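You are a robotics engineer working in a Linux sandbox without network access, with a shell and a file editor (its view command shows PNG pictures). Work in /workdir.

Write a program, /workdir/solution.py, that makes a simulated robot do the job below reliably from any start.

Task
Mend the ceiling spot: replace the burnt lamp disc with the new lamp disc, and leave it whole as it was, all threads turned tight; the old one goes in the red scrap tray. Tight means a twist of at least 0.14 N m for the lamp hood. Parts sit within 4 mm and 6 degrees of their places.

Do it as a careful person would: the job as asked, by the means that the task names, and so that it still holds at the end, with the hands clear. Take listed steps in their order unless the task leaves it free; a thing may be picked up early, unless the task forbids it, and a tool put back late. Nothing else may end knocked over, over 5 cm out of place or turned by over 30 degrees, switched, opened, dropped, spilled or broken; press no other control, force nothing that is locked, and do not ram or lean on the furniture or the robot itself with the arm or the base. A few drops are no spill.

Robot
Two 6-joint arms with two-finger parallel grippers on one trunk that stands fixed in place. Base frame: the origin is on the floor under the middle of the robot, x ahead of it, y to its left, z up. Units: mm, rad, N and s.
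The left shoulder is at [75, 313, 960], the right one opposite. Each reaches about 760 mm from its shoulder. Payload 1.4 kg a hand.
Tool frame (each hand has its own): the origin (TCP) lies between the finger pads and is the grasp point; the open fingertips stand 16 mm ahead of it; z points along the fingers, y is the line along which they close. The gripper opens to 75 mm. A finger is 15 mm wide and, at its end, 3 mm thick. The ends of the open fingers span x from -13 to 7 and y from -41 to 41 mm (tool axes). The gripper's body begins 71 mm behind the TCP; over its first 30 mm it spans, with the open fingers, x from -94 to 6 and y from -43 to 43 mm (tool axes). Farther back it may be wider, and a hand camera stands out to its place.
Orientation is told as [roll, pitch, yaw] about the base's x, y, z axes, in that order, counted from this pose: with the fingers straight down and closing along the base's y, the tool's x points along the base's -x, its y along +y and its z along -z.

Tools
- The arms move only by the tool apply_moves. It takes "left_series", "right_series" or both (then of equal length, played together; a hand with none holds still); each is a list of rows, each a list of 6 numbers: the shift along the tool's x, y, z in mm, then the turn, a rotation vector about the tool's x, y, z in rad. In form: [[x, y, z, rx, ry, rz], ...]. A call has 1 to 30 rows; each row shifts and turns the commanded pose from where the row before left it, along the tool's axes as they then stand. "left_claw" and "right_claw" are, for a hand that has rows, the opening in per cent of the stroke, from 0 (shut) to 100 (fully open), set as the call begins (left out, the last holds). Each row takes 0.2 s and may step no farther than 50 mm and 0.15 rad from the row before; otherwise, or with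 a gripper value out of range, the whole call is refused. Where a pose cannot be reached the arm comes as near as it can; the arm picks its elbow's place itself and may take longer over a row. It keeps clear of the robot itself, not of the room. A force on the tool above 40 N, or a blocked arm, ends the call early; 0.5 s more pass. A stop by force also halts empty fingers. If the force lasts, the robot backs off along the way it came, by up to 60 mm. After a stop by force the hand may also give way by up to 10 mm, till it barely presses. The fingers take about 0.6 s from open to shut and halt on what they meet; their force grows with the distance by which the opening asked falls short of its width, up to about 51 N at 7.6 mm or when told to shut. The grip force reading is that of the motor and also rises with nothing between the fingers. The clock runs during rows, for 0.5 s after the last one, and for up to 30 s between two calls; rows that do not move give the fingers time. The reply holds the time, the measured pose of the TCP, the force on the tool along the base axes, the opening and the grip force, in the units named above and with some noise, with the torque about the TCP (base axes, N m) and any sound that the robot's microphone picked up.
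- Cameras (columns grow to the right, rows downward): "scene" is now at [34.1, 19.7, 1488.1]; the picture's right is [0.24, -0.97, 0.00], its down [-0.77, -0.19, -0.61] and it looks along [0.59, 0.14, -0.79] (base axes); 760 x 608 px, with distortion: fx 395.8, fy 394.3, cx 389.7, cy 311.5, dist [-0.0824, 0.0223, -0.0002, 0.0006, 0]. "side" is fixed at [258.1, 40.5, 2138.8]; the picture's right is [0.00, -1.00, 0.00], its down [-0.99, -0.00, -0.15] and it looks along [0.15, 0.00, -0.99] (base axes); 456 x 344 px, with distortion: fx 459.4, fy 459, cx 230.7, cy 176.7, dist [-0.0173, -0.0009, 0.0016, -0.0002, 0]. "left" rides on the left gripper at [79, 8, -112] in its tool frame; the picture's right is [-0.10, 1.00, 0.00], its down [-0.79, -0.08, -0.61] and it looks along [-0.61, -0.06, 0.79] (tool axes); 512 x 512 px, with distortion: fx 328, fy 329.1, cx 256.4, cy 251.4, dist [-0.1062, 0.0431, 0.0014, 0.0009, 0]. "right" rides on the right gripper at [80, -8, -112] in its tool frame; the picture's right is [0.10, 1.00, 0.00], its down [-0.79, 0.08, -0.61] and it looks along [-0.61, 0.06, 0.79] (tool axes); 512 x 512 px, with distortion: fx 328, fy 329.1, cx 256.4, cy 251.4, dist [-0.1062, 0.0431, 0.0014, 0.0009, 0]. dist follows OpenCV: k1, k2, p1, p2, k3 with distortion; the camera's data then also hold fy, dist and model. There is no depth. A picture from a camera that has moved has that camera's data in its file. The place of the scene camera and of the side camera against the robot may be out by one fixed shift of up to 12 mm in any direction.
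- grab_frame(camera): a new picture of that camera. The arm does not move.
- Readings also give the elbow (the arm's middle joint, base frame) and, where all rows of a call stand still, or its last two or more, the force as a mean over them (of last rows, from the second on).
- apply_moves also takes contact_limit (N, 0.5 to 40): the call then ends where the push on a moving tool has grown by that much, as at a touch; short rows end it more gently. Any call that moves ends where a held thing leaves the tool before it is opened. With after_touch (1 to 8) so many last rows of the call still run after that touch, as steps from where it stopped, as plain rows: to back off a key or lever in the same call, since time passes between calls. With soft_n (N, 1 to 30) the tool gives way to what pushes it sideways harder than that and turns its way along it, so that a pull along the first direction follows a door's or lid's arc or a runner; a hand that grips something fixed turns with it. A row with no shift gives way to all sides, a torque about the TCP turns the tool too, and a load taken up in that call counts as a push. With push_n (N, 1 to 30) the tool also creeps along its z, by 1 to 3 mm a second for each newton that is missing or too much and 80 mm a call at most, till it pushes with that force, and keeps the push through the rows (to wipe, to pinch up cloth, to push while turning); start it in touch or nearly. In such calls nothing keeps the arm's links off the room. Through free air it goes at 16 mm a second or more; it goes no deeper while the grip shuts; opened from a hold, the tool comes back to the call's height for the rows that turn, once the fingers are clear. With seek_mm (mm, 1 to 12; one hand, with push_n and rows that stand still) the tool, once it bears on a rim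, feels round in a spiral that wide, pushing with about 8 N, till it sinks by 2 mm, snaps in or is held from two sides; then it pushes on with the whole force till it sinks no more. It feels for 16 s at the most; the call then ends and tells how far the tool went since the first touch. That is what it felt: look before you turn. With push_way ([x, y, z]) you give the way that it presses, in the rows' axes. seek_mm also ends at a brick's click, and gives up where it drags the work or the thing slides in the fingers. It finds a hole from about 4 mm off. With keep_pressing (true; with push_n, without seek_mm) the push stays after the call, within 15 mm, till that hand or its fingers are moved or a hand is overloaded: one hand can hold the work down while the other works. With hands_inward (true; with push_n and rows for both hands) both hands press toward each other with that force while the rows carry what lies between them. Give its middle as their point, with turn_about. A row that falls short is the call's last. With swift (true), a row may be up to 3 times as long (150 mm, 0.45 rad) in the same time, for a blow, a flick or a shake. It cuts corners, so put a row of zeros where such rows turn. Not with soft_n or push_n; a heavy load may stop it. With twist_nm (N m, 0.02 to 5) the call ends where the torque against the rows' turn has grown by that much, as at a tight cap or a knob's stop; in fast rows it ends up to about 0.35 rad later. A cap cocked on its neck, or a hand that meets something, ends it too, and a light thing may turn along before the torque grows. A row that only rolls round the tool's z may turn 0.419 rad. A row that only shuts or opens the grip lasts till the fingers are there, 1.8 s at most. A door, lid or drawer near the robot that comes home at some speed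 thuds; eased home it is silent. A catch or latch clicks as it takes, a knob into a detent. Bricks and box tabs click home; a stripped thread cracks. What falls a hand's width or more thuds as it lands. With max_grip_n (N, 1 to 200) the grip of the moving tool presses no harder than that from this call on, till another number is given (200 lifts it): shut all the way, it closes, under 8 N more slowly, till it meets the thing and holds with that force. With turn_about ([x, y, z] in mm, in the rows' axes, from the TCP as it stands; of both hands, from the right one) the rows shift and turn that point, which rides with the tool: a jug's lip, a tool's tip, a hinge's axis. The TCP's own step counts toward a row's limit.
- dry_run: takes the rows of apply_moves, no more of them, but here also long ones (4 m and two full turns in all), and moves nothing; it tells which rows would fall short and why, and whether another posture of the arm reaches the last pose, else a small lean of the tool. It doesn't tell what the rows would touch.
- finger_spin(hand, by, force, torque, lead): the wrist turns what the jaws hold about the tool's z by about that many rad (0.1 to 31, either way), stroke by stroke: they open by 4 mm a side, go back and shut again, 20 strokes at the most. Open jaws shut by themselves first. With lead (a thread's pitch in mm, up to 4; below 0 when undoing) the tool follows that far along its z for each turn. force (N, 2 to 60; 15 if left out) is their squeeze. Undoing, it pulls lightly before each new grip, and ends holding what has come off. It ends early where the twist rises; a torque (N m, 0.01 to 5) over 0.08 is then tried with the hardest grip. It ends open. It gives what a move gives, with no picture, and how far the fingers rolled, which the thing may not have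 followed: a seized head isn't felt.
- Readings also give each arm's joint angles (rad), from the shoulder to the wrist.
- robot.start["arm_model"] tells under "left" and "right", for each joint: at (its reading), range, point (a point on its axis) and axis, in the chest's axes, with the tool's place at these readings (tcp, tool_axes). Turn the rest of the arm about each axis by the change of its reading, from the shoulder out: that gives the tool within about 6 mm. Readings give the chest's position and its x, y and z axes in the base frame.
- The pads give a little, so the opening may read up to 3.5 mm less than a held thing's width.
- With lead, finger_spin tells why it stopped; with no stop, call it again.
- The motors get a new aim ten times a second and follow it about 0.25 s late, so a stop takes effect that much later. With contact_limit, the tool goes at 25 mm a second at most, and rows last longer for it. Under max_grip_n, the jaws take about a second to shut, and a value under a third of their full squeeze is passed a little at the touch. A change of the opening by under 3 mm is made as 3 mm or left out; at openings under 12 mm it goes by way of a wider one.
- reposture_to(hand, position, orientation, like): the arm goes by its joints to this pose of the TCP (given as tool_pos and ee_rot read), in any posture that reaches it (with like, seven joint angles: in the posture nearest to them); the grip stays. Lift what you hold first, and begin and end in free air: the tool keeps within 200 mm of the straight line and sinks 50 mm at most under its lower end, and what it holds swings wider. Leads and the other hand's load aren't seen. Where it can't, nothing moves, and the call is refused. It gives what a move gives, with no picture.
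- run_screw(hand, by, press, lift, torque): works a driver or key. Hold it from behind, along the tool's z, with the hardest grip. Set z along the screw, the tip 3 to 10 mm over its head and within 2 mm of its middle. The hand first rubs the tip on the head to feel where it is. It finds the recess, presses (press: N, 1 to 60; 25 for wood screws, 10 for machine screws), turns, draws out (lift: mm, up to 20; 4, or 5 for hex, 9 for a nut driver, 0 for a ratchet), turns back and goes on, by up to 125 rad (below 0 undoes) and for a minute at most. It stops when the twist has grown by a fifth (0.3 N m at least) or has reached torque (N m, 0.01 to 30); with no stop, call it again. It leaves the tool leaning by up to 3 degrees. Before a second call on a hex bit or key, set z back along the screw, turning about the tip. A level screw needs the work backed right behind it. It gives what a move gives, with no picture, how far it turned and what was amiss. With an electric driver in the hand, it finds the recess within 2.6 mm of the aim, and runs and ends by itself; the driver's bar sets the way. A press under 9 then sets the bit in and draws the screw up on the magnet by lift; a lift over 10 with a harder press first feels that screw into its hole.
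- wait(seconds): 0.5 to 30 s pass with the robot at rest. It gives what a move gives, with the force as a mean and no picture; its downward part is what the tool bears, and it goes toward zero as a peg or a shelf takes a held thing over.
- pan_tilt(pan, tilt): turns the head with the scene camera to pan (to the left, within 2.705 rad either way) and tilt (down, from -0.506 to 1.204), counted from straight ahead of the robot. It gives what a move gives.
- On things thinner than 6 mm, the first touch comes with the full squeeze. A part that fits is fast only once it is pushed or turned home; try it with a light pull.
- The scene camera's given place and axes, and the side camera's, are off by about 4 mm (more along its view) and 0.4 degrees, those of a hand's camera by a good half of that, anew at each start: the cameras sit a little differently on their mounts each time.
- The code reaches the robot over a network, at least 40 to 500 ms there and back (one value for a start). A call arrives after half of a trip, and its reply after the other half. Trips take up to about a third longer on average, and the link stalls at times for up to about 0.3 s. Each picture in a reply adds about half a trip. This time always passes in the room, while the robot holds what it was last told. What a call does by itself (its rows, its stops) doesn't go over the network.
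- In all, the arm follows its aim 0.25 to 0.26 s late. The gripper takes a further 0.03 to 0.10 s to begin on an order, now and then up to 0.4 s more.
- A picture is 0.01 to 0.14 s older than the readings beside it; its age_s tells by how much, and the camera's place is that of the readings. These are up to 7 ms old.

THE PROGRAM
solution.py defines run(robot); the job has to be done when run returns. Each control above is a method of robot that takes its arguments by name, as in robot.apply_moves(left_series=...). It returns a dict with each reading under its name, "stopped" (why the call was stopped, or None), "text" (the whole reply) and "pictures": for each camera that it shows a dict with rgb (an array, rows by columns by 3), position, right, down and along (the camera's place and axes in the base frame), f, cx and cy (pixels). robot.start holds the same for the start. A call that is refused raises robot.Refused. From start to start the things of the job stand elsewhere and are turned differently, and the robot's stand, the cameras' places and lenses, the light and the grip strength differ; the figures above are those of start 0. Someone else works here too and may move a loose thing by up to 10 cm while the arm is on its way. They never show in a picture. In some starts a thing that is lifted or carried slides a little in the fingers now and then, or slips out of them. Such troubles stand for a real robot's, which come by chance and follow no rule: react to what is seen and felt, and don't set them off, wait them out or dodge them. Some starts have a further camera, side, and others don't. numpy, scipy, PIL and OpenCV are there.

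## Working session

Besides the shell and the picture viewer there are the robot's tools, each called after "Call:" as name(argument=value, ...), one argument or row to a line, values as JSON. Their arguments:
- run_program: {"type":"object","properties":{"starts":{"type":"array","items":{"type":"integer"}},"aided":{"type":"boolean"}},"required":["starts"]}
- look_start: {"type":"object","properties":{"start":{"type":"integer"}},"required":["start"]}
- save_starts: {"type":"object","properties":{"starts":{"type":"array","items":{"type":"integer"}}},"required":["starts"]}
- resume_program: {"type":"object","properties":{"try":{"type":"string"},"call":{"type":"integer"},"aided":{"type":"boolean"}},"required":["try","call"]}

Start 0 reads:
clock: 0.0
left_tool_pos: [238.0, 489.4, 978.3]
left_ee_rot: [0.004, 0.002, 0.01]
left_ft_force: [0.3, -0.1, 0.1]
left_ft_torque: [0.03, -0.03, 0.0]
left_finger_gap: 74.9
left_grasp_force: 0.1
left_joint angles: [-0.705, 0.075, 0.0, 1.754, 1.312, 1.574, -0.693]
left_elbow: [90.0, 326.0, 1223.1]
right_tool_pos: [253.6, -92.0, 1021.8]
right_ee_rot: [0.009, 0.008, 0.017]
right_ft_force: [1.7, 0.4, 0.3]
right_ft_torque: [0.0, 0.01, -0.01]
right_finger_gap: 74.9
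right_grasp_force: 0.1
right_joint angles: [0.714, 0.182, 0.0, 1.461, 1.499, 1.559, 0.698]
right_elbow: [111.2, -256.0, 1220.0]
chest position: [-0.1, 0.2, 959.9]
chest axes: [[1.0, 0.0, 0.0], [0.0, 1.0, 0.0], [0.0, 0.0, 1.0]]
head pan, tilt: [0.241, 0.918]
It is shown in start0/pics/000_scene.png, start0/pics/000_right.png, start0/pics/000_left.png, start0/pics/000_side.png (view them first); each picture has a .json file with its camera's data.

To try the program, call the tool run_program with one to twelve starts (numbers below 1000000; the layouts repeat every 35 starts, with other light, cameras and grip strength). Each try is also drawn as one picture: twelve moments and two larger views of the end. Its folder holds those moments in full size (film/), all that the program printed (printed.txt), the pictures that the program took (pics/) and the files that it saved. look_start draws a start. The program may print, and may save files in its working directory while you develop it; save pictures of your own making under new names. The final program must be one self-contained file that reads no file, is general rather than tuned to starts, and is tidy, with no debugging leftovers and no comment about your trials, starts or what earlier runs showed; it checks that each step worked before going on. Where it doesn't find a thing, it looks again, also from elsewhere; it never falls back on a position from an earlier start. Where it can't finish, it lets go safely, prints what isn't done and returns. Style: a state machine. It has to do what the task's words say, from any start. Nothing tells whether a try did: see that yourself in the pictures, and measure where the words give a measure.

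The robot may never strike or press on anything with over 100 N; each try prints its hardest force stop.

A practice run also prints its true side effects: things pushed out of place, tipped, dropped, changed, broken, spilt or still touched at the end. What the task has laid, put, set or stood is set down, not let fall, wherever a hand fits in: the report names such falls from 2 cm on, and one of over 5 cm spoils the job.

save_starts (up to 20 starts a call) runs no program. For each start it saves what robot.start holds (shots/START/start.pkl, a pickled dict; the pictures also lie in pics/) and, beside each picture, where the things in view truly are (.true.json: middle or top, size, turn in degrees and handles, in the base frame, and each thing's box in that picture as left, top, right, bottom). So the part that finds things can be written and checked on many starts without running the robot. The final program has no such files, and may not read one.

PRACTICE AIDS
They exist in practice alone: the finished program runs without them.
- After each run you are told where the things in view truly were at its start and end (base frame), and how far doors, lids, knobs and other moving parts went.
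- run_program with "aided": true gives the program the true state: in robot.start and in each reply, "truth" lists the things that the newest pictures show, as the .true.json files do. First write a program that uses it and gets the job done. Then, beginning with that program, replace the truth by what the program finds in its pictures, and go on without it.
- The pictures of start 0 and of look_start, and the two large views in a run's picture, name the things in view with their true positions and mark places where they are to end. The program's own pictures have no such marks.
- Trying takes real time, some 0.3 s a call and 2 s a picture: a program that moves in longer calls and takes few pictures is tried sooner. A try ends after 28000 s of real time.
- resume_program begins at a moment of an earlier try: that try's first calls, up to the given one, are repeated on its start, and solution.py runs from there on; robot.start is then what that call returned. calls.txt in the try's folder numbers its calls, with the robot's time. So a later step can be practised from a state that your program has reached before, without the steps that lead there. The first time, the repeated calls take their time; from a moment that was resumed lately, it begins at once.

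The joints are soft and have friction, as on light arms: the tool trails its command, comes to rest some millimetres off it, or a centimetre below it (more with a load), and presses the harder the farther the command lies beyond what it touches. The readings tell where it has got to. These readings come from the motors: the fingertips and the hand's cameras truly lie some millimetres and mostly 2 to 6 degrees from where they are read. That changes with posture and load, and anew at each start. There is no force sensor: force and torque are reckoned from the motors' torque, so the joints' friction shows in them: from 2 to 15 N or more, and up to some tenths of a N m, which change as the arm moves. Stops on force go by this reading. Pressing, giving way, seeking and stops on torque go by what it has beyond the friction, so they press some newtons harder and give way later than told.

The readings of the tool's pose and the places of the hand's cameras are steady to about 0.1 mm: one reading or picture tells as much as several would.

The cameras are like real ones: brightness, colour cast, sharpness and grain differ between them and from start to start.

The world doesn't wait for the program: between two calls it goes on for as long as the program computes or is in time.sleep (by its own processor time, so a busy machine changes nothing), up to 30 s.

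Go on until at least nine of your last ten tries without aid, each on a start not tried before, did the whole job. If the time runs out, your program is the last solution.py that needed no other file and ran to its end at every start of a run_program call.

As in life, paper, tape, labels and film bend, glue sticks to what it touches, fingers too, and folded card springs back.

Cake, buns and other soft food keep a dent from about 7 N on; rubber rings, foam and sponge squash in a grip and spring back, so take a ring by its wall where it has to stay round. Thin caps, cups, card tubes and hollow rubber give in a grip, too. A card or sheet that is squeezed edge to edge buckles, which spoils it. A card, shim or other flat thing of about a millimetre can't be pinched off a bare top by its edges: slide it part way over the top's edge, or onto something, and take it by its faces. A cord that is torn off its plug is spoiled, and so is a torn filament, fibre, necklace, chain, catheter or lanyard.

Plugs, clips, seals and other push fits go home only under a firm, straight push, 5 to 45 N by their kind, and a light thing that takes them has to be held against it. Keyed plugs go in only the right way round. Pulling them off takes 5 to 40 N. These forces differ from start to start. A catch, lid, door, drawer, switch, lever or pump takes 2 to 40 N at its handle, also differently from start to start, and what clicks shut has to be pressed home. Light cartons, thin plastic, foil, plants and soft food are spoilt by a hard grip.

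```bash
cd /workdir; ls -laR . | head -50; cat start0/pics/*.json; nproc; free -g; python3 -c "import cv2, scipy, numpy; print(cv2.__version__, scipy.__version__, numpy.__version__)"
```

```text
.:
total 16
drwxr-xr-x  4 agent agent 4096 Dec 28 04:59 .
drwxr-xr-x 22 root  root  4096 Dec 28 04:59 ..
drwxr-xr-x  2 agent agent 4096 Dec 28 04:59 pics
drwxr-xr-x  3 agent agent 4096 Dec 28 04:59 start0

./pics:
total 8
drwxr-xr-x 2 agent agent 4096 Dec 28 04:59 .
drwxr-xr-x 4 agent agent 4096 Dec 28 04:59 ..

./start0:
total 12
drwxr-xr-x 3 agent agent 4096 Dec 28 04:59 .
drwxr-xr-x 4 agent agent 4096 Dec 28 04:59 ..
drwxr-xr-x 2 agent agent 4096 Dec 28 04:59 pics

./start0/pics:
total 1404
drwxr-xr-x 2 agent agent   4096 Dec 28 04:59 .
drwxr-xr-x 3 agent agent   4096 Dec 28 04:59 ..
-rw-r--r-- 1 agent agent    274 Jan  1  1970 000_left.json
-rw-r--r-- 1 agent agent 339560 Jan  1  1970 000_left.png
-rw-r--r-- 1 agent agent    274 Jan  1  1970 000_right.json
-rw-r--r-- 1 agent agent 302573 Jan  1  1970 000_right.png
-rw-r--r-- 1 agent agent    273 Jan  1  1970 000_scene.json
-rw-r--r-- 1 agent agent 531085 Jan  1  1970 000_scene.png
-rw-r--r-- 1 agent agent    271 Jan  1  1970 000_side.json
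-rw-r--r-- 1 agent agent 235557 Jan  1  1970 000_side.png
{"position": [158.7, 496.2, 1090.7], "right": [0.086, 0.9963, 0.0011], "down": [0.7893, -0.0688, 0.6101], "along": [0.6079, -0.0516, -0.7923], "f": 328.0, "cx": 256.4, "cy": 251.4, "fy": 329.1, "dist": [-0.1062, 0.0431, 0.0014, 0.0009, 0], "model": "radial", "age_s": 0.076}{"position": [175.3, -102.7, 1134.5], "right": [-0.1144, 0.9934, 0.0075], "down": [0.7907, 0.0866, 0.606], "along": [0.6015, 0.0752, -0.7954], "f": 328.0, "cx": 256.4, "cy": 251.4, "fy": 329.1, "dist": [-0.1062, 0.0431, 0.0014, 0.0009, 0], "model": "radial", "age_s": 0.079}{"position": [34.1, 19.7, 1488.1], "right": [0.2385, -0.9711, 0.0], "down": [-0.7719, -0.1896, -0.6068], "along": [0.5893, 0.1447, -0.7949], "f": 395.8, "cx": 389.7, "cy": 311.5, "fy": 394.3, "dist": [-0.0824, 0.0223, -0.0002, 0.0006, 0], "model": "radial", "age_s": 0.094}{"position": [258.1, 40.5, 2138.8], "right": [0.0025, -1.0, 0.0], "down": [-0.9889, -0.0025, -0.1482], "along": [0.1482, 0.0004, -0.989], "f": 459.4, "cx": 230.7, "cy": 176.7, "fy": 459.0, "dist": [-0.0173, -0.0009, 0.0016, -0.0002, 0], "model": "radial", "age_s": 0.089}2
               total        used        free      shared  buff/cache   available
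Mem:               3           0           3           0           0           3
Swap:              0           0           0
4.12.0 1.16.1 2.3.5
```

View /workdir/start0/pics/000_scene.png

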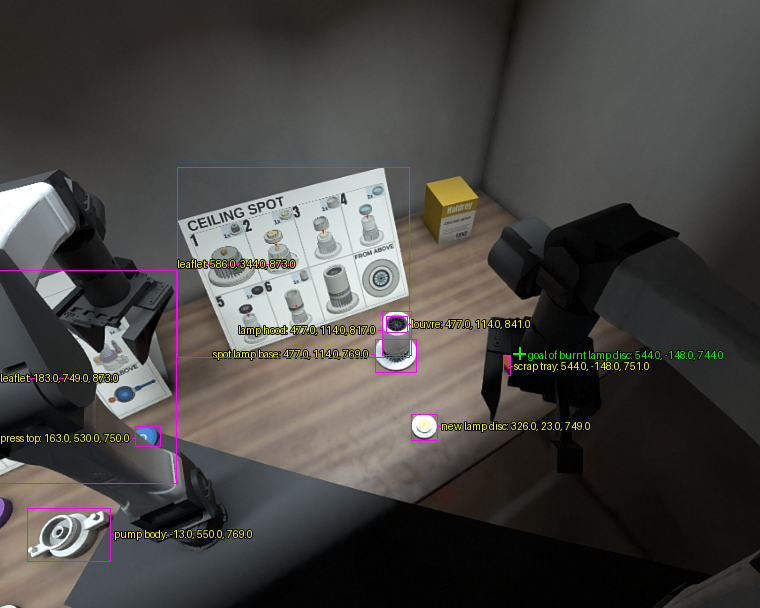

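View /workdir/start0/pics/000_right.png

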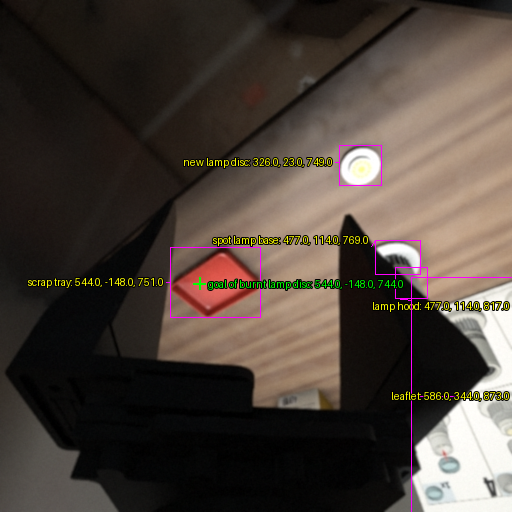

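View /workdir/start0/pics/000_left.png

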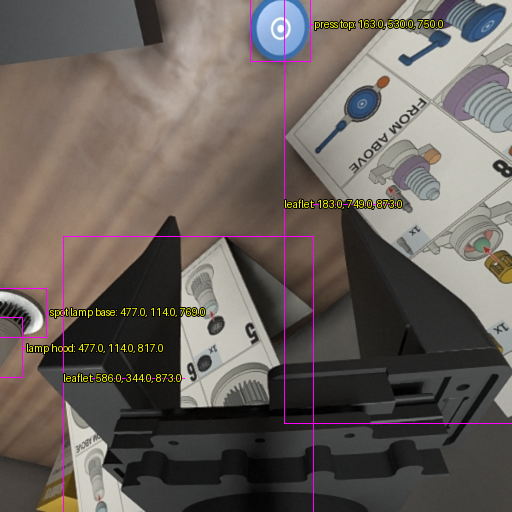

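View /workdir/start0/pics/000_side.png

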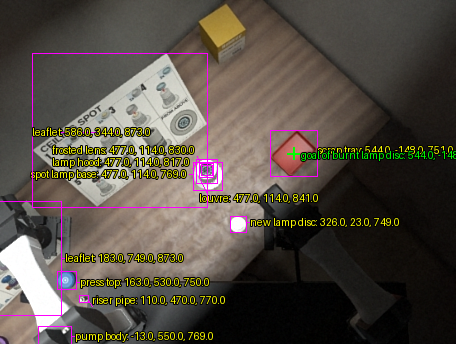

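Call:
save_starts(
  starts=[0,1,2,3,4,5,6,7,8,9,10,11,12,13,14,15,16,17,18,19],
)

```text
shots/0: start.pkl, pics/000_scene.true.json, pics/000_right.true.json, pics/000_left.true.json, pics/000_side.true.json
shots/1: start.pkl, pics/000_scene.true.json, pics/000_right.true.json, pics/000_left.true.json, pics/000_side.true.json
shots/2: start.pkl, pics/000_scene.true.json, pics/000_right.true.json, pics/000_left.true.json, pics/000_side.true.json
shots/3: start.pkl, pics/000_scene.true.json, pics/000_right.true.json, pics/000_left.true.json, pics/000_side.true.json
shots/4: start.pkl, pics/000_scene.true.json, pics/000_right.true.json, pics/000_left.true.json, pics/000_side.true.json
shots/5: start.pkl, pics/000_scene.true.json, pics/000_right.true.json, pics/000_left.true.json, pics/000_side.true.json
shots/6: start.pkl, pics/000_scene.true.json, pics/000_right.true.json, pics/000_left.true.json, pics/000_side.true.json
shots/7: start.pkl, pics/000_scene.true.json, pics/000_right.true.json, pics/000_left.true.json, pics/000_side.true.json
shots/8: start.pkl, pics/000_scene.true.json, pics/000_right.true.json, pics/000_left.true.json, pics/000_side.true.json
shots/9: start.pkl, pics/000_scene.true.json, pics/000_right.true.json, pics/000_left.true.json, pics/000_side.true.json
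shots/10: start.pkl, pics/000_scene.true.json, pics/000_right.true.json, pics/000_left.true.json, pics/000_side.true.json
shots/11: start.pkl, pics/000_scene.true.json, pics/000_right.true.json, pics/000_left.true.json, pics/000_side.true.json
shots/12: start.pkl, pics/000_scene.true.json, pics/000_right.true.json, pics/000_left.true.json, pics/000_side.true.json
shots/13: start.pkl, pics/000_scene.true.json, pics/000_right.true.json, pics/000_left.true.json, pics/000_side.true.json
shots/14: start.pkl, pics/000_scene.true.json, pics/000_right.true.json, pics/000_left.true.json, pics/000_side.true.json
shots/15: start.pkl, pics/000_scene.true.json, pics/000_right.true.json, pics/000_left.true.json, pics/000_side.true.json
shots/16: start.pkl, pics/000_scene.true.json, pics/000_right.true.json, pics/000_left.true.json, pics/000_side.true.json
shots/17: start.pkl, pics/000_scene.true.json, pics/000_right.true.json, pics/000_left.true.json, pics/000_side.true.json
shots/18: start.pkl, pics/000_scene.true.json, pics/000_right.true.json, pics/000_left.true.json, pics/000_side.true.json
shots/19: start.pkl, pics/000_scene.true.json, pics/000_right.true.json, pics/000_left.true.json, pics/000_side.true.json
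```

```bash
cd /workdir; ls -R shots/0; cat shots/0/pics/000_scene.true.json; echo; cat shots/0/pics/000_side.true.json; python3 -c "
import pickle
s=pickle.load(open('shots/0/start.pkl','rb'))
for k,v in s.items():
    if k=='pictures':
        for c,p in v.items(): print(c,{a:(b if a!='rgb' else b.shape) for a,b in p.items()})
    else: print(k,v)
"
```

```text
shots/0:
pics
start.pkl

shots/0/pics:
000_left.json
000_left.png
000_left.true.json
000_right.json
000_right.png
000_right.true.json
000_scene.json
000_scene.png
000_scene.true.json
000_side.json
000_side.png
000_side.true.json
{"time_s": 0.0, "things": [{"name": "spot lamp base", "centre": [477.0, 114.0, 769.0], "size": [90.0, 90.0, 58.0], "yaw": 31.0, "tilt": 0, "foot_top_z": [740.0, 798.0], "box": [375, 339, 416, 372]}, {"name": "new lamp disc", "centre": [326.0, 23.0, 749.0], "size": [47.0, 47.0, 18.0], "yaw": 172.0, "tilt": 0, "foot_top_z": [740.0, 758.0], "box": [411, 414, 437, 440]}, {"name": "frosted lens", "centre": [477.0, 114.0, 830.0], "size": [47.0, 47.0, 17.0], "yaw": 31.0, "tilt": 0, "foot_top_z": [822.0, 839.0]}, {"name": "louvre", "centre": [477.0, 114.0, 841.0], "size": [47.0, 47.0, 16.0], "yaw": 31.0, "tilt": 0, "foot_top_z": [833.0, 849.0], "box": [386, 316, 407, 332]}, {"name": "lamp hood", "centre": [477.0, 114.0, 817.0], "size": [58.0, 58.0, 73.0], "yaw": 31.0, "tilt": 0, "foot_top_z": [780.0, 853.0], "box": [382, 311, 411, 355]}, {"name": "red scrap tray", "top": [544.0, -148.0, 744.0], "size": [110.0, 80.0], "yaw": -45.0}, {"name": "press top", "centre": [163.0, 530.0, 750.0], "size": [52.0, 52.0, 20.0], "yaw": -45.0, "tilt": 0, "foot_top_z": [740.0, 760.0], "box": [135, 426, 160, 446]}, {"name": "riser pipe", "centre": [110.0, 470.0, 770.0], "size": [19.0, 19.0, 60.0], "yaw": -45.0,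 "tilt": 0, "foot_top_z": [740.0, 800.0]}, {"name": "leaflet", "centre": [183.0, 749.0, 873.0], "size": [420.0, 193.0, 265.0], "yaw": -45.0, "tilt": 0, "foot_top_z": [740.0, 1005.0], "box": [-6, 270, 176, 483]}, {"name": "pump body", "centre": [-13.0, 550.0, 769.0], "size": [115.0, 68.0, 58.0], "yaw": -45.0, "tilt": 0, "foot_top_z": [740.0, 798.0], "box": [27, 508, 110, 561]}, {"name": "scrap tray", "centre": [544.0, -148.0, 751.0], "size": [120.0, 90.0, 22.0], "yaw": -45.0, "tilt": 0, "foot_top_z": [740.0, 762.0], "box": [503, 355, 510, 375]}, {"name": "leaflet", "centre": [586.0, 344.0, 873.0], "size": [420.0, 193.0, 265.0], "yaw": -52.0, "tilt": 0, "foot_top_z": [740.0, 1005.0], "box": [177, 167, 409, 357]}]}
{"time_s": 0.0, "things": [{"name": "spot lamp base", "centre": [477.0, 114.0, 769.0], "size": [90.0, 90.0, 58.0], "yaw": 31.0, "tilt": 0, "foot_top_z": [740.0, 798.0], "box": [193, 162, 222, 190]}, {"name": "new lamp disc", "centre": [326.0, 23.0, 749.0], "size": [47.0, 47.0, 18.0], "yaw": 172.0, "tilt": 0, "foot_top_z": [740.0, 758.0], "box": [230, 216, 246, 232]}, {"name": "frosted lens", "centre": [477.0, 114.0, 830.0], "size": [47.0, 47.0, 17.0], "yaw": 31.0, "tilt": 0, "foot_top_z": [822.0, 839.0], "box": [201, 165, 212, 175]}, {"name": "louvre", "centre": [477.0, 114.0, 841.0], "size": [47.0, 47.0, 16.0], "yaw": 31.0, "tilt": 0, "foot_top_z": [833.0, 849.0], "box": [199, 163, 213, 177]}, {"name": "lamp hood", "centre": [477.0, 114.0, 817.0], "size": [58.0, 58.0, 73.0], "yaw": 31.0, "tilt": 0, "foot_top_z": [780.0, 853.0], "box": [196, 159, 217, 183]}, {"name": "red scrap tray", "top": [544.0, -148.0, 744.0], "size": [110.0, 80.0], "yaw": -45.0}, {"name": "press top", "centre": [163.0, 530.0, 750.0], "size": [52.0, 52.0, 20.0], "yaw": -45.0, "tilt": 0, "foot_top_z":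 [740.0, 760.0], "box": [57, 271, 76, 289]}, {"name": "riser pipe", "centre": [110.0, 470.0, 770.0], "size": [19.0, 19.0, 60.0], "yaw": -45.0, "tilt": 0, "foot_top_z": [740.0, 800.0], "box": [79, 295, 88, 302]}, {"name": "leaflet", "centre": [183.0, 749.0, 873.0], "size": [420.0, 193.0, 265.0], "yaw": -45.0, "tilt": 0, "foot_top_z": [740.0, 1005.0], "box": [-4, 201, 61, 315]}, {"name": "pump body", "centre": [-13.0, 550.0, 769.0], "size": [115.0, 68.0, 58.0], "yaw": -45.0, "tilt": 0, "foot_top_z": [740.0, 798.0], "box": [38, 326, 71, 355]}, {"name": "scrap tray", "centre": [544.0, -148.0, 751.0], "size": [120.0, 90.0, 22.0], "yaw": -45.0, "tilt": 0, "foot_top_z": [740.0, 762.0], "box": [270, 130, 317, 176]}, {"name": "leaflet", "centre": [586.0, 344.0, 873.0], "size": [420.0, 193.0, 265.0], "yaw": -52.0, "tilt": 0, "foot_top_z": [740.0, 1005.0], "box": [32, 53, 207, 207]}]}stopped None
text clock: 0.0
left_tool_pos: [238.0, 489.4, 978.3]
left_ee_rot: [0.004, 0.002, 0.01]
left_ft_force: [0.3, -0.1, 0.1]
left_ft_torque: [0.03, -0.03, 0.0]
left_finger_gap: 74.9
left_grasp_force: 0.1
left_joint angles: [-0.705, 0.075, 0.0, 1.754, 1.312, 1.574, -0.693]
left_elbow: [90.0, 326.0, 1223.1]
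right_tool_pos: [253.6, -92.0, 1021.8]
right_ee_rot: [0.009, 0.008, 0.017]
right_ft_force: [1.7, 0.4, 0.3]
right_ft_torque: [0.0, 0.01, -0.01]
right_finger_gap: 74.9
right_grasp_force: 0.1
right_joint angles: [0.714, 0.182, 0.0, 1.461, 1.499, 1.559, 0.698]
right_elbow: [111.2, -256.0, 1220.0]
chest position: [-0.1, 0.2, 959.9]
chest axes: [[1.0, 0.0, 0.0], [0.0, 1.0, 0.0], [0.0, 0.0, 1.0]]
head pan, tilt: [0.241, 0.918]
clock 0.0
left_tool_pos [238.0, 489.4, 978.3]
left_ee_rot [0.004, 0.002, 0.01]
left_ft_force [0.3, -0.1, 0.1]
left_ft_torque [0.03, -0.03, 0.0]
left_finger_gap 74.9
left_grasp_force 0.1
left_joint angles [-0.705, 0.075, 0.0, 1.754, 1.312, 1.574, -0.693]
left_elbow [90.0, 326.0, 1223.1]
right_tool_pos [253.6, -92.0, 1021.8]
right_ee_rot [0.009, 0.008, 0.017]
right_ft_force [1.7, 0.4, 0.3]
right_ft_torque [0.0, 0.01, -0.01]
right_finger_gap 74.9
right_grasp_force 0.1
right_joint angles [0.714, 0.182, 0.0, 1.461, 1.499, 1.559, 0.698]
right_elbow [111.2, -256.0, 1220.0]
chest position [-0.1, 0.2, 959.9]
chest axes [[1.0, 0.0, 0.0], [0.0, 1.0, 0.0], [0.0, 0.0, 1.0]]
head pan, tilt [0.241, 0.918]
scene {'position': array([  34.1,   19.7, 1488.1]), 'right': array([ 0.2385, -0.9711,  0.    ]), 'down': array([-0.7719, -0.1896, -0.6068]), 'along': array([ 0.5893,  0.1447, -0.7949]), 'f': 395.8, 'cx': 389.7, 'cy': 311.5, 'fy': 394.3, 'dist': array([-0.0824,  0.0223, -0.0002,  0.0006,  0.    ]), 'model': 'radial', 'age_s': 0.094, 'rgb': (608, 760, 3)}
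right {'position': array([ 175.3, -102.7, 1134.5]), 'right': array([-0.1144,  0.9934,  0.0075]), 'down': array([0.7907, 0.0866, 0.606 ]), 'along': array([ 0.6015,  0.0752, -0.7954]), 'f': 328.0, 'cx': 256.4, 'cy': 251.4, 'fy': 329.1, 'dist': array([-0.1062,  0.0431,  0.0014,  0.0009,  0.    ]), 'model': 'radial', 'age_s': 0.079, 'rgb': (512, 512, 3)}
left {'position': array([ 158.7,  496.2, 1090.7]), 'right': array([0.086 , 0.9963, 0.0011]), 'down': array([ 0.7893, -0.0688,  0.6101]), 'along': array([ 0.6079, -0.0516, -0.7923]), 'f': 328.0, 'cx': 256.4, 'cy': 251.4, 'fy': 329.1, 'dist': array([-0.1062,  0.0431,  0.0014,  0.0009,  0.    ]), 'model': 'radial', 'age_s': 0.076, 'rgb': (512, 512, 3)}
side {'position': array([ 258.1,   40.5, 2138.8]), 'right': array([ 0.0025, -1.    ,  0.    ]), 'down': array([-0.9889, -0.0025, -0.1482]), 'along': array([ 1.482e-01,  4.000e-04, -9.890e-01]), 'f': 459.4, 'cx': 230.7, 'cy': 176.7, 'fy': 459.0, 'dist': array([-0.0173, -0.0009,  0.0016, -0.0002,  0.    ]), 'model': 'radial', 'age_s': 0.089, 'rgb': (344, 456, 3)}
arm_model {'left': {'at': [-0.70476, 0.07592, 0.00017, 1.75353, 1.31231, 1.57481, -0.69359], 'range': [[-2.58309, 3.01942], [-1.53589, 2.05949], [0.0, 0.0], [0.03491, 3.05433], [-1.53589, 1.53589], [0.03491, 3.10669], [-2.05949, 2.05949]], 'point': [[60.0, 300.0, -40.9], [75.3, 312.9, 0.0], [75.3, 312.9, 0.0], [90.5, 325.9, 263.2], [282.6, 489.3, 258.6], [312.7, 514.9, 184.6], [282.5, 489.4, 149.3]], 'axis': [[0.0, 0.0, -1.0], [-0.6479, 0.7618, 0.0], [0.0, 0.0, 0.0], [-0.6479, 0.7618, 0.0], [-0.6479, 0.7618, 0.0], [0.7618, 0.6479, -0.0001], [0.0026, -0.0029, 1.0]], 'slides': [False, False, False, False, False, False, False], 'tcp': [238.1, 489.3, 18.4], 'tool_axes': [[-0.9999, -0.0111, 0.0026], [-0.0111, 0.9999, 0.0029], [-0.0026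, 0.0029, -1.0]]}, 'right': {'at': [0.71454, 0.18221, 0.0, 1.46084, 1.49976, 1.55893, 0.69743], 'range': [[-2.58309, 3.01942], [-1.53589, 2.05949], [0.0, 0.0], [0.03491, 3.05433], [-1.53589, 1.53589], [0.03491, 3.10669], [-2.05949, 2.05949]], 'point': [[60.0, -300.0, -40.9], [75.1, -286.9, 0.0], [75.1, -286.9, 0.0], [111.2, -255.5, 259.6], [299.1, -92.5, 301.8], [328.9, -66.7, 227.7], [298.7, -92.3, 192.5]], 'axis': [[0.0, 0.0, 1.0], [-0.6553, 0.7554, 0.0], [0.0, 0.0, 0.0], [-0.6553, 0.7554, 0.0], [-0.6553, 0.7554, 0.0], [-0.7554, -0.6553, 0.0012], [-0.0086, 0.0081, -0.9999]], 'slides': [False, False, False, False, False, False, False], 'tcp': [253.6, -92.0, 61.9], 'tool_axes': [[-0.9998, -0.0171, 0.0085], [-0.0171, 0.9998, 0.0083], [-0.0086, 0.0081, -0.9999]]}}
```

Call:
save_starts(
  starts=[20,21,22,23,24,25,26,27,28,29,30,31,32,33,34],
)

```text
shots/20: start.pkl, pics/000_scene.true.json, pics/000_right.true.json, pics/000_left.true.json, pics/000_side.true.json
shots/21: start.pkl, pics/000_scene.true.json, pics/000_right.true.json, pics/000_left.true.json, pics/000_side.true.json
shots/22: start.pkl, pics/000_scene.true.json, pics/000_right.true.json, pics/000_left.true.json, pics/000_side.true.json
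shots/23: start.pkl, pics/000_scene.true.json, pics/000_right.true.json, pics/000_left.true.json, pics/000_side.true.json
shots/24: start.pkl, pics/000_scene.true.json, pics/000_right.true.json, pics/000_left.true.json, pics/000_side.true.json
shots/25: start.pkl, pics/000_scene.true.json, pics/000_right.true.json, pics/000_left.true.json, pics/000_side.true.json
shots/26: start.pkl, pics/000_scene.true.json, pics/000_right.true.json, pics/000_left.true.json, pics/000_side.true.json
shots/27: start.pkl, pics/000_scene.true.json, pics/000_right.true.json, pics/000_left.true.json, pics/000_side.true.json
shots/28: start.pkl, pics/000_scene.true.json, pics/000_right.true.json, pics/000_left.true.json, pics/000_side.true.json
shots/29: start.pkl, pics/000_scene.true.json, pics/000_right.true.json, pics/000_left.true.json, pics/000_side.true.json
shots/30: start.pkl, pics/000_scene.true.json, pics/000_right.true.json, pics/000_left.true.json, pics/000_side.true.json
shots/31: start.pkl, pics/000_scene.true.json, pics/000_right.true.json, pics/000_left.true.json, pics/000_side.true.json
shots/32: start.pkl, pics/000_scene.true.json, pics/000_right.true.json, pics/000_left.true.json, pics/000_side.true.json
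shots/33: start.pkl, pics/000_scene.true.json, pics/000_right.true.json, pics/000_left.true.json, pics/000_side.true.json
shots/34: start.pkl, pics/000_scene.true.json, pics/000_right.true.json, pics/000_left.true.json, pics/000_side.true.json
```

```bash
cd /workdir; cat > summ.py <<'E'
import json,glob,pickle
for i in range(35):
    T={}
    for f in glob.glob(f'shots/{i}/pics/*.true.json'):
        for t in json.load(open(f))['things']:
            T[(t['name'],tuple(t.get('centre',t.get('top'))))]=t
    s=pickle.load(open(f'shots/{i}/start.pkl','rb'))
    print('==',i,list(s['pictures']),s['left_tool_pos'],s['right_tool_pos'],s['head pan, tilt'],s['chest position'])
    for k,t in sorted(T.items()):
        print('    ',t['name'],k[1],t['size'],t['yaw'],t.get('foot_top_z'))
E
python3 summ.py > summ.txt; head -150 summ.txt
```

```text
== 0 ['scene', 'right', 'left', 'side'] [238.0, 489.4, 978.3] [253.6, -92.0, 1021.8] [0.241, 0.918] [-0.1, 0.2, 959.9]
     frosted lens (477.0, 114.0, 830.0) [47.0, 47.0, 17.0] 31.0 [822.0, 839.0]
     lamp hood (477.0, 114.0, 817.0) [58.0, 58.0, 73.0] 31.0 [780.0, 853.0]
     leaflet (183.0, 749.0, 873.0) [420.0, 193.0, 265.0] -45.0 [740.0, 1005.0]
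     leaflet (586.0, 344.0, 873.0) [420.0, 193.0, 265.0] -52.0 [740.0, 1005.0]
     louvre (477.0, 114.0, 841.0) [47.0, 47.0, 16.0] 31.0 [833.0, 849.0]
     new lamp disc (326.0, 23.0, 749.0) [47.0, 47.0, 18.0] 172.0 [740.0, 758.0]
     press top (163.0, 530.0, 750.0) [52.0, 52.0, 20.0] -45.0 [740.0, 760.0]
     pump body (-13.0, 550.0, 769.0) [115.0, 68.0, 58.0] -45.0 [740.0, 798.0]
     red scrap tray (544.0, -148.0, 744.0) [110.0, 80.0] -45.0 None
     riser pipe (110.0, 470.0, 770.0) [19.0, 19.0, 60.0] -45.0 [740.0, 800.0]
     scrap tray (544.0, -148.0, 751.0) [120.0, 90.0, 22.0] -45.0 [740.0, 762.0]
     spot lamp base (477.0, 114.0, 769.0) [90.0, 90.0, 58.0] 31.0 [740.0, 798.0]
== 1 ['scene', 'right', 'left', 'side'] [313.5, 237.1, 1001.1] [264.7, -66.5, 1003.9] [0.447, 1.035] [0.1, 0.1, 960.0]
     frosted lens (350.0, 112.0, 830.0) [47.0, 47.0, 17.0] -92.0 [822.0, 839.0]
     lamp hood (350.0, 112.0, 817.0) [58.0, 58.0, 73.0] -92.0 [780.0, 853.0]
     leaflet (468.0, 379.0, 873.0) [420.0, 193.0, 265.0] -27.0 [740.0, 1005.0]
     louvre (350.0, 112.0, 841.0) [47.0, 47.0, 16.0] -92.0 [833.0, 849.0]
     new lamp disc (260.0, 262.0, 749.0) [47.0, 47.0, 18.0] -88.0 [740.0, 758.0]
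     red scrap tray (474.0, -7.0, 744.0) [110.0, 80.0] -45.0 None
     scrap tray (474.0, -7.0, 751.0) [120.0, 90.0, 22.0] -45.0 [740.0, 762.0]
     spot lamp base (350.0, 112.0, 769.0) [90.0, 90.0, 58.0] -92.0 [740.0, 798.0]
== 2 ['scene', 'right', 'left', 'side'] [304.5, 135.0, 981.4] [301.3, -138.6, 1012.1] [0.379, 0.834] [0.0, 0.0, 959.7]
     frosted lens (437.0, -9.0, 830.0) [47.0, 47.0, 17.0] -53.0 [822.0, 839.0]
     lamp hood (437.0, -9.0, 817.0) [58.0, 58.0, 73.0] -53.0 [780.0, 853.0]
     louvre (437.0, -9.0, 841.0) [47.0, 47.0, 16.0] -53.0 [833.0, 849.0]
     new lamp disc (433.0, 181.0, 749.0) [47.0, 47.0, 18.0] -98.0 [740.0, 758.0]
     red scrap tray (583.0, 75.0, 744.0) [110.0, 80.0] 90.0 None
     scrap tray (583.0, 75.0, 751.0) [120.0, 90.0, 22.0] 90.0 [740.0, 762.0]
     spot lamp base (437.0, -9.0, 769.0) [90.0, 90.0, 58.0] -53.0 [740.0, 798.0]
     spout (170.0, 379.0, 754.0) [76.0, 19.0, 28.0] -5.0 [740.0, 768.0]
== 3 ['scene', 'right', 'left', 'side'] [223.1, 490.2, 1030.8] [268.4, -38.6, 981.7] [0.052, 1.082] [0.1, 0.0, 960.0]
     frosted lens (494.0, 135.0, 830.0) [47.0, 47.0, 17.0] -108.0 [822.0, 839.0]
     lamp hood (494.0, 135.0, 817.0) [58.0, 58.0, 73.0] -108.0 [780.0, 853.0]
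     leaflet (147.0, 784.0, 873.0) [420.0, 193.0, 265.0] -45.0 [740.0, 1005.0]
     leaflet (568.0, 346.0, 873.0) [420.0, 193.0, 265.0] -45.0 [740.0, 1005.0]
     louvre (494.0, 135.0, 841.0) [47.0, 47.0, 16.0] -108.0 [833.0, 849.0]
     new lamp disc (263.0, 152.0, 749.0) [47.0, 47.0, 18.0] -41.0 [740.0, 758.0]
     press top (127.0, 566.0, 750.0) [52.0, 52.0, 20.0] -45.0 [740.0, 760.0]
     pump body (-49.0, 586.0, 769.0) [115.0, 68.0, 58.0] -45.0 [740.0, 798.0]
     red scrap tray (509.0, -113.0, 744.0) [110.0, 80.0] -45.0 None
     riser pipe (74.0, 506.0, 770.0) [19.0, 19.0, 60.0] -45.0 [740.0, 800.0]
     scrap tray (509.0, -113.0, 751.0) [120.0, 90.0, 22.0] -45.0 [740.0, 762.0]
     spot lamp base (494.0, 135.0, 769.0) [90.0, 90.0, 58.0] -108.0 [740.0, 798.0]
== 4 ['scene', 'right', 'left', 'side'] [298.2, 150.6, 1013.8] [257.7, -85.4, 1003.9] [-0.049, 1.028] [0.0, -0.1, 959.9]
     frosted lens (450.0, 38.0, 830.0) [47.0, 47.0, 17.0] -68.0 [822.0, 839.0]
     lamp hood (450.0, 38.0, 817.0) [58.0, 58.0, 73.0] -68.0 [780.0, 853.0]
     leaflet (616.0, 371.0, 873.0) [420.0, 193.0, 265.0] -34.0 [740.0, 1005.0]
     louvre (450.0, 38.0, 841.0) [47.0, 47.0, 16.0] -68.0 [833.0, 849.0]
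     new lamp disc (379.0, 173.0, 749.0) [47.0, 47.0, 18.0] 132.0 [740.0, 758.0]
     red scrap tray (615.0, -78.0, 744.0) [110.0, 80.0] -45.0 None
     scrap tray (615.0, -78.0, 751.0) [120.0, 90.0, 22.0] -45.0 [740.0, 762.0]
     spot lamp base (450.0, 38.0, 769.0) [90.0, 90.0, 58.0] -68.0 [740.0, 798.0]
     spout (170.0, 450.0, 754.0) [76.0, 19.0, 28.0] -5.0 [740.0, 768.0]
== 5 ['scene', 'right', 'left', 'side'] [270.1, 287.3, 980.3] [268.9, 0.6, 982.0] [0.298, 1.112] [-0.1, -0.1, 960.0]
     frosted lens (408.0, 230.0, 830.0) [47.0, 47.0, 17.0] -86.0 [822.0, 839.0]
     lamp hood (408.0, 230.0, 817.0) [58.0, 58.0, 73.0] -86.0 [780.0, 853.0]
     leaflet (490.0, 399.0, 873.0) [420.0, 193.0, 265.0] -44.0 [740.0, 1005.0]
     louvre (408.0, 230.0, 841.0) [47.0, 47.0, 16.0] -86.0 [833.0, 849.0]
     new lamp disc (196.0, 158.0, 749.0) [47.0, 47.0, 18.0] -41.0 [740.0, 758.0]
     press top (127.0, 636.0, 750.0) [52.0, 52.0, 20.0] -45.0 [740.0, 760.0]
     red scrap tray (509.0, -42.0, 744.0) [110.0, 80.0] -45.0 None
     scrap tray (509.0, -42.0, 751.0) [120.0, 90.0, 22.0] -45.0 [740.0, 762.0]
     spot lamp base (408.0, 230.0, 769.0) [90.0, 90.0, 58.0] -86.0 [740.0, 798.0]
     vent cap (-21.0, 530.0, 748.0) [22.0, 22.0, 16.0] -45.0 [740.0, 756.0]
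== 6 ['scene', 'right', 'left', 'side'] [308.1, 128.2, 983.0] [315.0, -104.0, 981.5] [-0.089, 1.082] [-0.1, 0.1, 960.1]
     frosted lens (390.0, 25.0, 830.0) [47.0, 47.0, 17.0] -45.0 [822.0, 839.0]
     lamp hood (390.0, 25.0, 817.0) [58.0, 58.0, 73.0] -45.0 [780.0, 853.0]
     leaflet (535.0, 382.0, 873.0) [420.0, 193.0, 265.0] -29.0 [740.0, 1005.0]
     louvre (390.0, 25.0, 841.0) [47.0, 47.0, 16.0] -45.0 [833.0, 849.0]
     new lamp disc (338.0, 147.0, 749.0) [47.0, 47.0, 18.0] 95.0 [740.0, 758.0]
     red scrap tray (545.0, -78.0, 744.0) [110.0, 80.0] -45.0 None
     scrap tray (545.0, -78.0, 751.0) [120.0, 90.0, 22.0] -45.0 [740.0, 762.0]
     spot lamp base (390.0, 25.0, 769.0) [90.0, 90.0, 58.0] -45.0 [740.0, 798.0]
== 7 ['scene', 'right', 'left', 'side'] [294.7, 151.0, 982.6] [263.3, -71.2, 982.9] [-0.188, 1.052] [-0.0, -0.1, 959.9]
     lamp hood (541.0, 109.0, 817.0) [58.0, 58.0, 73.0] -36.0 [780.0, 853.0]
     leaflet (678.0, 319.0, 873.0) [420.0, 193.0, 265.0] -25.0 [740.0, 1005.0]
     louvre (541.0, 109.0, 841.0) [47.0, 47.0, 16.0] -36.0 [833.0, 849.0]
     new lamp disc (437.0, 64.0, 749.0) [47.0, 47.0, 18.0] 38.0 [740.0, 758.0]
     red scrap tray (651.0, -42.0, 744.0) [110.0, 80.0] -45.0 None
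     spot lamp base (541.0, 109.0, 769.0) [90.0, 90.0, 58.0] -36.0 [740.0, 798.0]
     spout (205.0, 486.0, 754.0) [76.0, 19.0, 28.0] -5.0 [740.0, 768.0]
== 8 ['scene', 'right', 'left', 'side'] [309.1, 422.2, 979.7] [396.9, -303.2, 882.9] [0.244, 0.857] [0.1, -0.0, 960.1]
     lamp hood (431.0, 320.0, 817.0) [58.0, 58.0, 73.0] -25.0 [780.0, 853.0]
     leaflet (589.0, 423.0, 873.0) [420.0, 193.0, 265.0] -47.0 [740.0, 1005.0]
     louvre (431.0, 320.0, 841.0) [47.0, 47.0, 16.0] -25.0 [833.0, 849.0]
     new lamp disc (343.0, 143.0, 749.0) [47.0, 47.0, 18.0] -46.0 [740.0, 758.0]
     red scrap tray (489.0, 155.0, 744.0) [110.0, 80.0] -80.0 None
     scrap tray (489.0, 155.0, 751.0) [120.0, 90.0, 22.0] -80.0 [740.0, 762.0]
     spot lamp base (431.0, 320.0, 769.0) [90.0, 90.0, 58.0] -25.0 [740.0, 798.0]
     spout (99.0, 521.0, 754.0) [76.0, 19.0, 28.0] -5.0 [740.0, 768.0]
     vent cap (14.0, 566.0, 748.0) [22.0, 22.0, 16.0] -45.0 [740.0, 756.0]
== 9 ['scene', 'right', 'left', 'side'] [279.6, 320.2, 980.7] [268.5, 16.0, 982.3] [0.387, 1.059] [0.1, 0.1, 960.0]
     frosted lens (369.0, 193.0, 830.0) [47.0, 47.0, 17.0] -8.0 [822.0, 839.0]
     lamp hood (369.0, 193.0, 817.0) [58.0, 58.0, 73.0] -8.0 [780.0, 853.0]
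     leaflet (585.0, 479.0, 873.0) [420.0, 193.0, 265.0] -50.0 [740.0, 1005.0]
     louvre (369.0, 193.0, 841.0) [47.0, 47.0, 16.0] -8.0 [833.0, 849.0]
     new lamp disc (254.0, 295.0, 749.0) [47.0, 47.0, 18.0] 51.0 [740.0, 758.0]
     red scrap tray (509.0, 28.0, 744.0) [110.0, 80.0] -45.0 None
     riser pipe (74.0, 647.0, 770.0) [19.0, 19.0, 60.0] -45.0 [740.0, 800.0]
     scrap tray (509.0, 28.0, 751.0) [120.0, 90.0, 22.0] -45.0 [740.0, 762.0]
     spot lamp base (369.0, 193.0, 769.0) [90.0, 90.0, 58.0] -8.0 [740.0, 798.0]
     spout (64.0, 556.0, 754.0) [76.0, 19.0, 28.0] -5.0 [740.0, 768.0]
== 10 ['scene', 'right', 'left', 'side'] [335.9, 204.3, 981.0] [264.8, -72.1, 1015.5] [0.086, 1.07] [0.1, -0.0, 960.3]
     frosted lens (528.0, 109.0, 830.0) [47.0, 47.0, 17.0] 5.0 [822.0, 839.0]
     lamp hood (528.0, 109.0, 817.0) [58.0, 58.0, 73.0] 5.0 [780.0, 853.0]
     leaflet (540.0, 368.0, 873.0) [420.0, 193.0, 265.0] -49.0 [740.0, 1005.0]
     louvre (528.0, 109.0, 841.0) [47.0, 47.0, 16.0] 5.0 [833.0, 849.0]
     new lamp disc (261.0, 69.0, 749.0) [47.0, 47.0, 18.0] -93.0 [740.0, 758.0]
     red scrap tray (509.0, -113.0, 744.0) [110.0, 80.0] -45.0 None
     scrap tray (509.0, -113.0, 751.0) [120.0, 90.0, 22.0] -45.0 [740.0, 762.0]
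     spot lamp base (528.0, 109.0, 769.0) [90.0, 90.0, 58.0] 5.0 [740.0, 798.0]
== 11 ['scene', 'right', 'left', 'side'] [273.0, 194.8, 1030.7] [264.5, -63.1, 1008.7] [0.288, 1.148] [-0.0, -0.0, 960.0]
     frosted lens (316.0, 99.0, 830.0) [47.0, 47.0, 17.0] -51.0 [822.0, 839.0]
     lamp hood (316.0, 99.0, 817.0) [58.0, 58.0, 73.0] -51.0 [780.0, 853.0]
     leaflet (479.0, 312.0, 873.0) [420.0, 193.0, 265.0] -33.0 [740.0, 1005.0]
     louvre (316.0, 99.0, 841.0) [47.0, 47.0, 16.0] -51.0 [833.0, 849.0]
     new lamp disc (209.0, 197.0, 749.0) [47.0, 47.0, 18.0] 81.0 [740.0, 758.0]
     red scrap tray (509.0, -113.0, 744.0) [110.0, 80.0] -45.0 None
     scrap tray (509.0, -113.0, 751.0) [120.0, 90.0, 22.0] -45.0 [740.0, 762.0]
     spot lamp base (316.0, 99.0, 769.0) [90.0, 90.0, 58.0] -51.0 [740.0, 798.0]
== 12 ['scene', 'right', 'left', 'side'] [285.8, 345.9, 1012.7] [270.5, 13.8, 983.0] [0.307, 1.045] [0.0, -0.0, 960.1]
     lamp hood (383.0, 211.0, 817.0) [58.0, 58.0, 73.0] -45.0 [780.0, 853.0]
     leaflet (546.0, 377.0, 873.0) [420.0, 193.0, 265.0] -28.0 [740.0, 1005.0]
     louvre (383.0, 211.0, 841.0) [47.0, 47.0, 16.0] -45.0 [833.0, 849.0]
     new lamp disc (492.0, 42.0, 749.0) [47.0, 47.0, 18.0] -80.0 [740.0, 758.0]
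     red scrap tray (580.0, -42.0, 744.0) [110.0, 80.0] -45.0 None
     riser pipe (145.0, 576.0, 770.0) [19.0, 19.0, 60.0] -45.0 [740.0, 800.0]
     scrap tray (580.0, -42.0, 751.0) [120.0, 90.0, 22.0] -45.0 [740.0, 762.0]
     spot lamp base (383.0, 211.0, 769.0) [90.0, 90.0, 58.0] -45.0 [740.0, 798.0]
     spout (134.0, 485.0, 754.0) [76.0, 19.0, 28.0] -5.0 [740.0, 768.0]
     vent cap (49.0, 530.0, 748.0) [22.0, 22.0, 16.0] -45.0 [740.0, 756.0]
== 13 ['scene', 'right', 'left', 'side'] [323.2, 229.5, 981.3] [259.8, -77.9, 980.3] [0.044, 1.073] [-0.1, 0.0, 960.0]
     frosted lens (458.0, 105.0, 830.0) [47.0, 47.0, 17.0] -69.0 [822.0, 839.0]
     lamp hood (458.0, 105.0, 817.0) [58.0, 58.0, 73.0] -69.0 [780.0, 853.0]
     leaflet (639.0, 229.0, 873.0) [420.0, 193.0, 265.0] -51.0 [740.0, 1005.0]
     louvre (458.0, 105.0, 841.0) [47.0, 47.0, 16.0] -69.0 [833.0, 849.0]
     new lamp disc (300.0, 73.0, 749.0) [47.0, 47.0, 18.0] -55.0 [740.0, 758.0]
     red scrap tray (545.0, -148.0, 744.0) [110.0, 80.0] -45.0 None
     scrap tray (545.0, -148.0, 751.0) [120.0, 90.0, 22.0] -45.0 [740.0, 762.0]
     spot lamp base (458.0, 105.0, 769.0) [90.0, 90.0, 58.0] -69.0 [740.0, 798.0]
== 14 ['scene', 'right', 'left', 'side'] [305.0, 252.5, 1027.1] [270.3, 3.1, 982.6] [0.106, 0.998] [-0.1, 0.0, 960.0]
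     frosted lens (435.0, 218.0, 830.0) [47.0, 47.0, 17.0] -48.0 [822.0, 839.0]
     lamp hood (435.0, 218.0, 817.0) [58.0, 58.0, 73.0] -48.0 [780.0, 853.0]
     leaflet (657.0, 397.0, 873.0) [420.0, 193.0, 265.0] -52.0 [740.0, 1005.0]
     louvre (435.0, 218.0, 841.0) [47.0, 47.0, 16.0] -48.0 [833.0, 849.0]
     new lamp disc (593.0, 129.0, 749.0) [47.0, 47.0, 18.0] 93.0 [740.0, 758.0]
     red scrap tray (615.0, -7.0, 744.0) [110.0, 80.0] -45.0 None
     scrap tray (615.0, -7.0, 751.0) [120.0, 90.0, 22.0] -45.0 [740.0, 762.0]
     spot lamp base (435.0, 218.0, 769.0) [90.0, 90.0, 58.0] -48.0 [740.0, 798.0]
```

```bash
cd /workdir; cat > summ2.py <<'E'
import json,glob,pickle
import numpy as np
for i in range(35):
    T={}
    for f in glob.glob(f'shots/{i}/pics/*.true.json'):
        for t in json.load(open(f))['things']:
            T[(t['name'],tuple(t.get('centre',t.get('top'))))]=t
    s=pickle.load(open(f'shots/{i}/start.pkl','rb'))
    g=lambda n:[(int(k[1][0]),int(k[1][1]),int(t['yaw'])) for k,t in T.items() if k[0]==n]
    print(i,len(s['pictures']),'base',g('spot lamp base'),'new',g('new lamp disc'),'tray',g('red scrap tray'),'leaf',g('leaflet'), 'z',set(t['foot_top_z'][0] for k,t in T.items() if k[0]=='spot lamp base'), sorted(set(k[0] for k in T)-{'spot lamp base','new lamp disc','red scrap tray','scrap tray','leaflet','louvre','lamp hood','frosted lens'}))
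E
python3 summ2.py; python3 -c "
from PIL import Image
import numpy as np
ims=[Image.open(f'shots/{i}/pics/000_scene.png') for i in range(1,7)]
W=Image.new('RGB',(760*3,608*2))
for k,im in enumerate(ims): W.paste(im,((k%3)*760,(k//3)*608))
W.save('pics/m1.png')
im=Image.open('shots/0/pics/000_scene.png').crop((170,160,430,380)).resize((1300,1100),Image.LANCZOS).save('pics/leaf.png')
"
```

```text
0 4 base [(477, 114, 31)] new [(326, 23, 172)] tray [(544, -148, -45)] leaf [(183, 749, -45), (586, 344, -52)] z {740.0} ['press top', 'pump body', 'riser pipe']
1 4 base [(350, 112, -92)] new [(260, 262, -88)] tray [(474, -7, -45)] leaf [(468, 379, -27)] z {740.0} []
2 4 base [(437, -9, -53)] new [(433, 181, -98)] tray [(583, 75, 90)] leaf [] z {740.0} ['spout']
3 4 base [(494, 135, -108)] new [(263, 152, -41)] tray [(509, -113, -45)] leaf [(147, 784, -45), (568, 346, -45)] z {740.0} ['press top', 'pump body', 'riser pipe']
4 4 base [(450, 38, -68)] new [(379, 173, 132)] tray [(615, -78, -45)] leaf [(616, 371, -34)] z {740.0} ['spout']
5 4 base [(408, 230, -86)] new [(196, 158, -41)] tray [(509, -42, -45)] leaf [(490, 399, -44)] z {740.0} ['press top', 'vent cap']
6 4 base [(390, 25, -45)] new [(338, 147, 95)] tray [(545, -78, -45)] leaf [(535, 382, -29)] z {740.0} []
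7 4 base [(541, 109, -36)] new [(437, 64, 38)] tray [(651, -42, -45)] leaf [(678, 319, -25)] z {740.0} ['spout']
8 4 base [(431, 320, -25)] new [(343, 143, -46)] tray [(489, 155, -80)] leaf [(589, 423, -47)] z {740.0} ['spout', 'vent cap']
9 4 base [(369, 193, -8)] new [(254, 295, 51)] tray [(509, 28, -45)] leaf [(585, 479, -50)] z {740.0} ['riser pipe', 'spout']
10 4 base [(528, 109, 5)] new [(261, 69, -93)] tray [(509, -113, -45)] leaf [(540, 368, -49)] z {740.0} []
11 4 base [(316, 99, -51)] new [(209, 197, 81)] tray [(509, -113, -45)] leaf [(479, 312, -33)] z {740.0} []
12 4 base [(383, 211, -45)] new [(492, 42, -80)] tray [(580, -42, -45)] leaf [(546, 377, -28)] z {740.0} ['riser pipe', 'spout', 'vent cap']
13 4 base [(458, 105, -69)] new [(300, 73, -55)] tray [(545, -148, -45)] leaf [(639, 229, -51)] z {740.0} []
14 4 base [(435, 218, -48)] new [(593, 129, 93)] tray [(615, -7, -45)] leaf [(657, 397, -52)] z {740.0} ['spout']
15 4 base [(488, 80, -87)] new [(290, 83, 77)] tray [(544, -78, -45)] leaf [(569, 291, -49)] z {740.0} []
16 4 base [(413, 135, -56)] new [(289, 371, 110)] tray [(509, -42, -45)] leaf [(500, 451, -34)] z {740.0} ['spout']
17 4 base [(503, 101, -102)] new [(476, -21, -98)] tray [(614, -119, 47)] leaf [] z {740.0} ['spout']
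18 4 base [(545, 156, -135)] new [(357, 49, 162)] tray [(380, -190, -90)] leaf [] z {740.0} ['spout']
19 4 base [(468, 33, -49)] new [(324, 92, 54)] tray [(545, -148, -45)] leaf [(565, 329, -51)] z {740.0} ['riser pipe']
20 4 base [(484, 80, -75)] new [(322, 264, -172)] tray [(513, 292, -38)] leaf [(676, 451, -46)] z {740.0} []
21 4 base [(380, 107, 4)] new [(265, 25, 85)] tray [(545, -148, -45)] leaf [(572, 271, -46)] z {740.0} ['press top']
22 4 base [(322, 141, -63)] new [(459, 181, -154)] tray [(509, -42, -45)] leaf [(591, 363, -36)] z {740.0} ['spout']
23 4 base [(514, 35, -66)] new [(342, -45, 97)] tray [(545, -148, -45)] leaf [(596, 291, -46)] z {740.0} []
24 4 base [(460, 140, -58)] new [(323, 23, -21)] tray [(544, -148, -45)] leaf [(604, 303, -43)] z {740.0} []
25 4 base [(514, 61, 24)] new [(408, 142, 54)] tray [(686, -78, -45)] leaf [] z {740.0} ['riser pipe', 'spout', 'vent cap']
26 4 base [(394, 99, -9)] new [(382, 267, -122)] tray [(509, -113, -45)] leaf [(604, 312, -53)] z {740.0} []
27 4 base [(350, 130, 0)] new [(274, 331, -103)] tray [(419, 260, 124)] leaf [(581, 388, -44)] z {740.0} ['spout']
28 4 base [(462, 197, -24)] new [(351, 269, -58)] tray [(544, -7, -45)] leaf [(577, 429, -30)] z {740.0} ['spout']
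29 4 base [(422, 262, -23)] new [(302, 155, 151)] tray [(509, 28, -45)] leaf [(574, 424, -39)] z {740.0} ['spout']
30 4 base [(517, -108, -81)] new [(291, 271, -130)] tray [(376, 67, 56)] leaf [(594, 238, -35)] z {740.0} []
31 4 base [(485, 146, -88)] new [(337, 193, -60)] tray [(544, -7, -45)] leaf [(631, 390, -28)] z {740.0} ['spout']
32 4 base [(534, 166, -43)] new [(465, 329, 133)] tray [(374, 161, 47)] leaf [(622, 413, -46)] z {740.0} ['riser pipe', 'vent cap']
33 4 base [(379, 48, -18)] new [(317, 148, -134)] tray [(474, -78, -45)] leaf [(519, 254, -53)] z {740.0} []
34 4 base [(324, 152, -42)] new [(463, -46, -82)] tray [(544, -148, -45)] leaf [(574, 242, -35)] z {740.0} []
```

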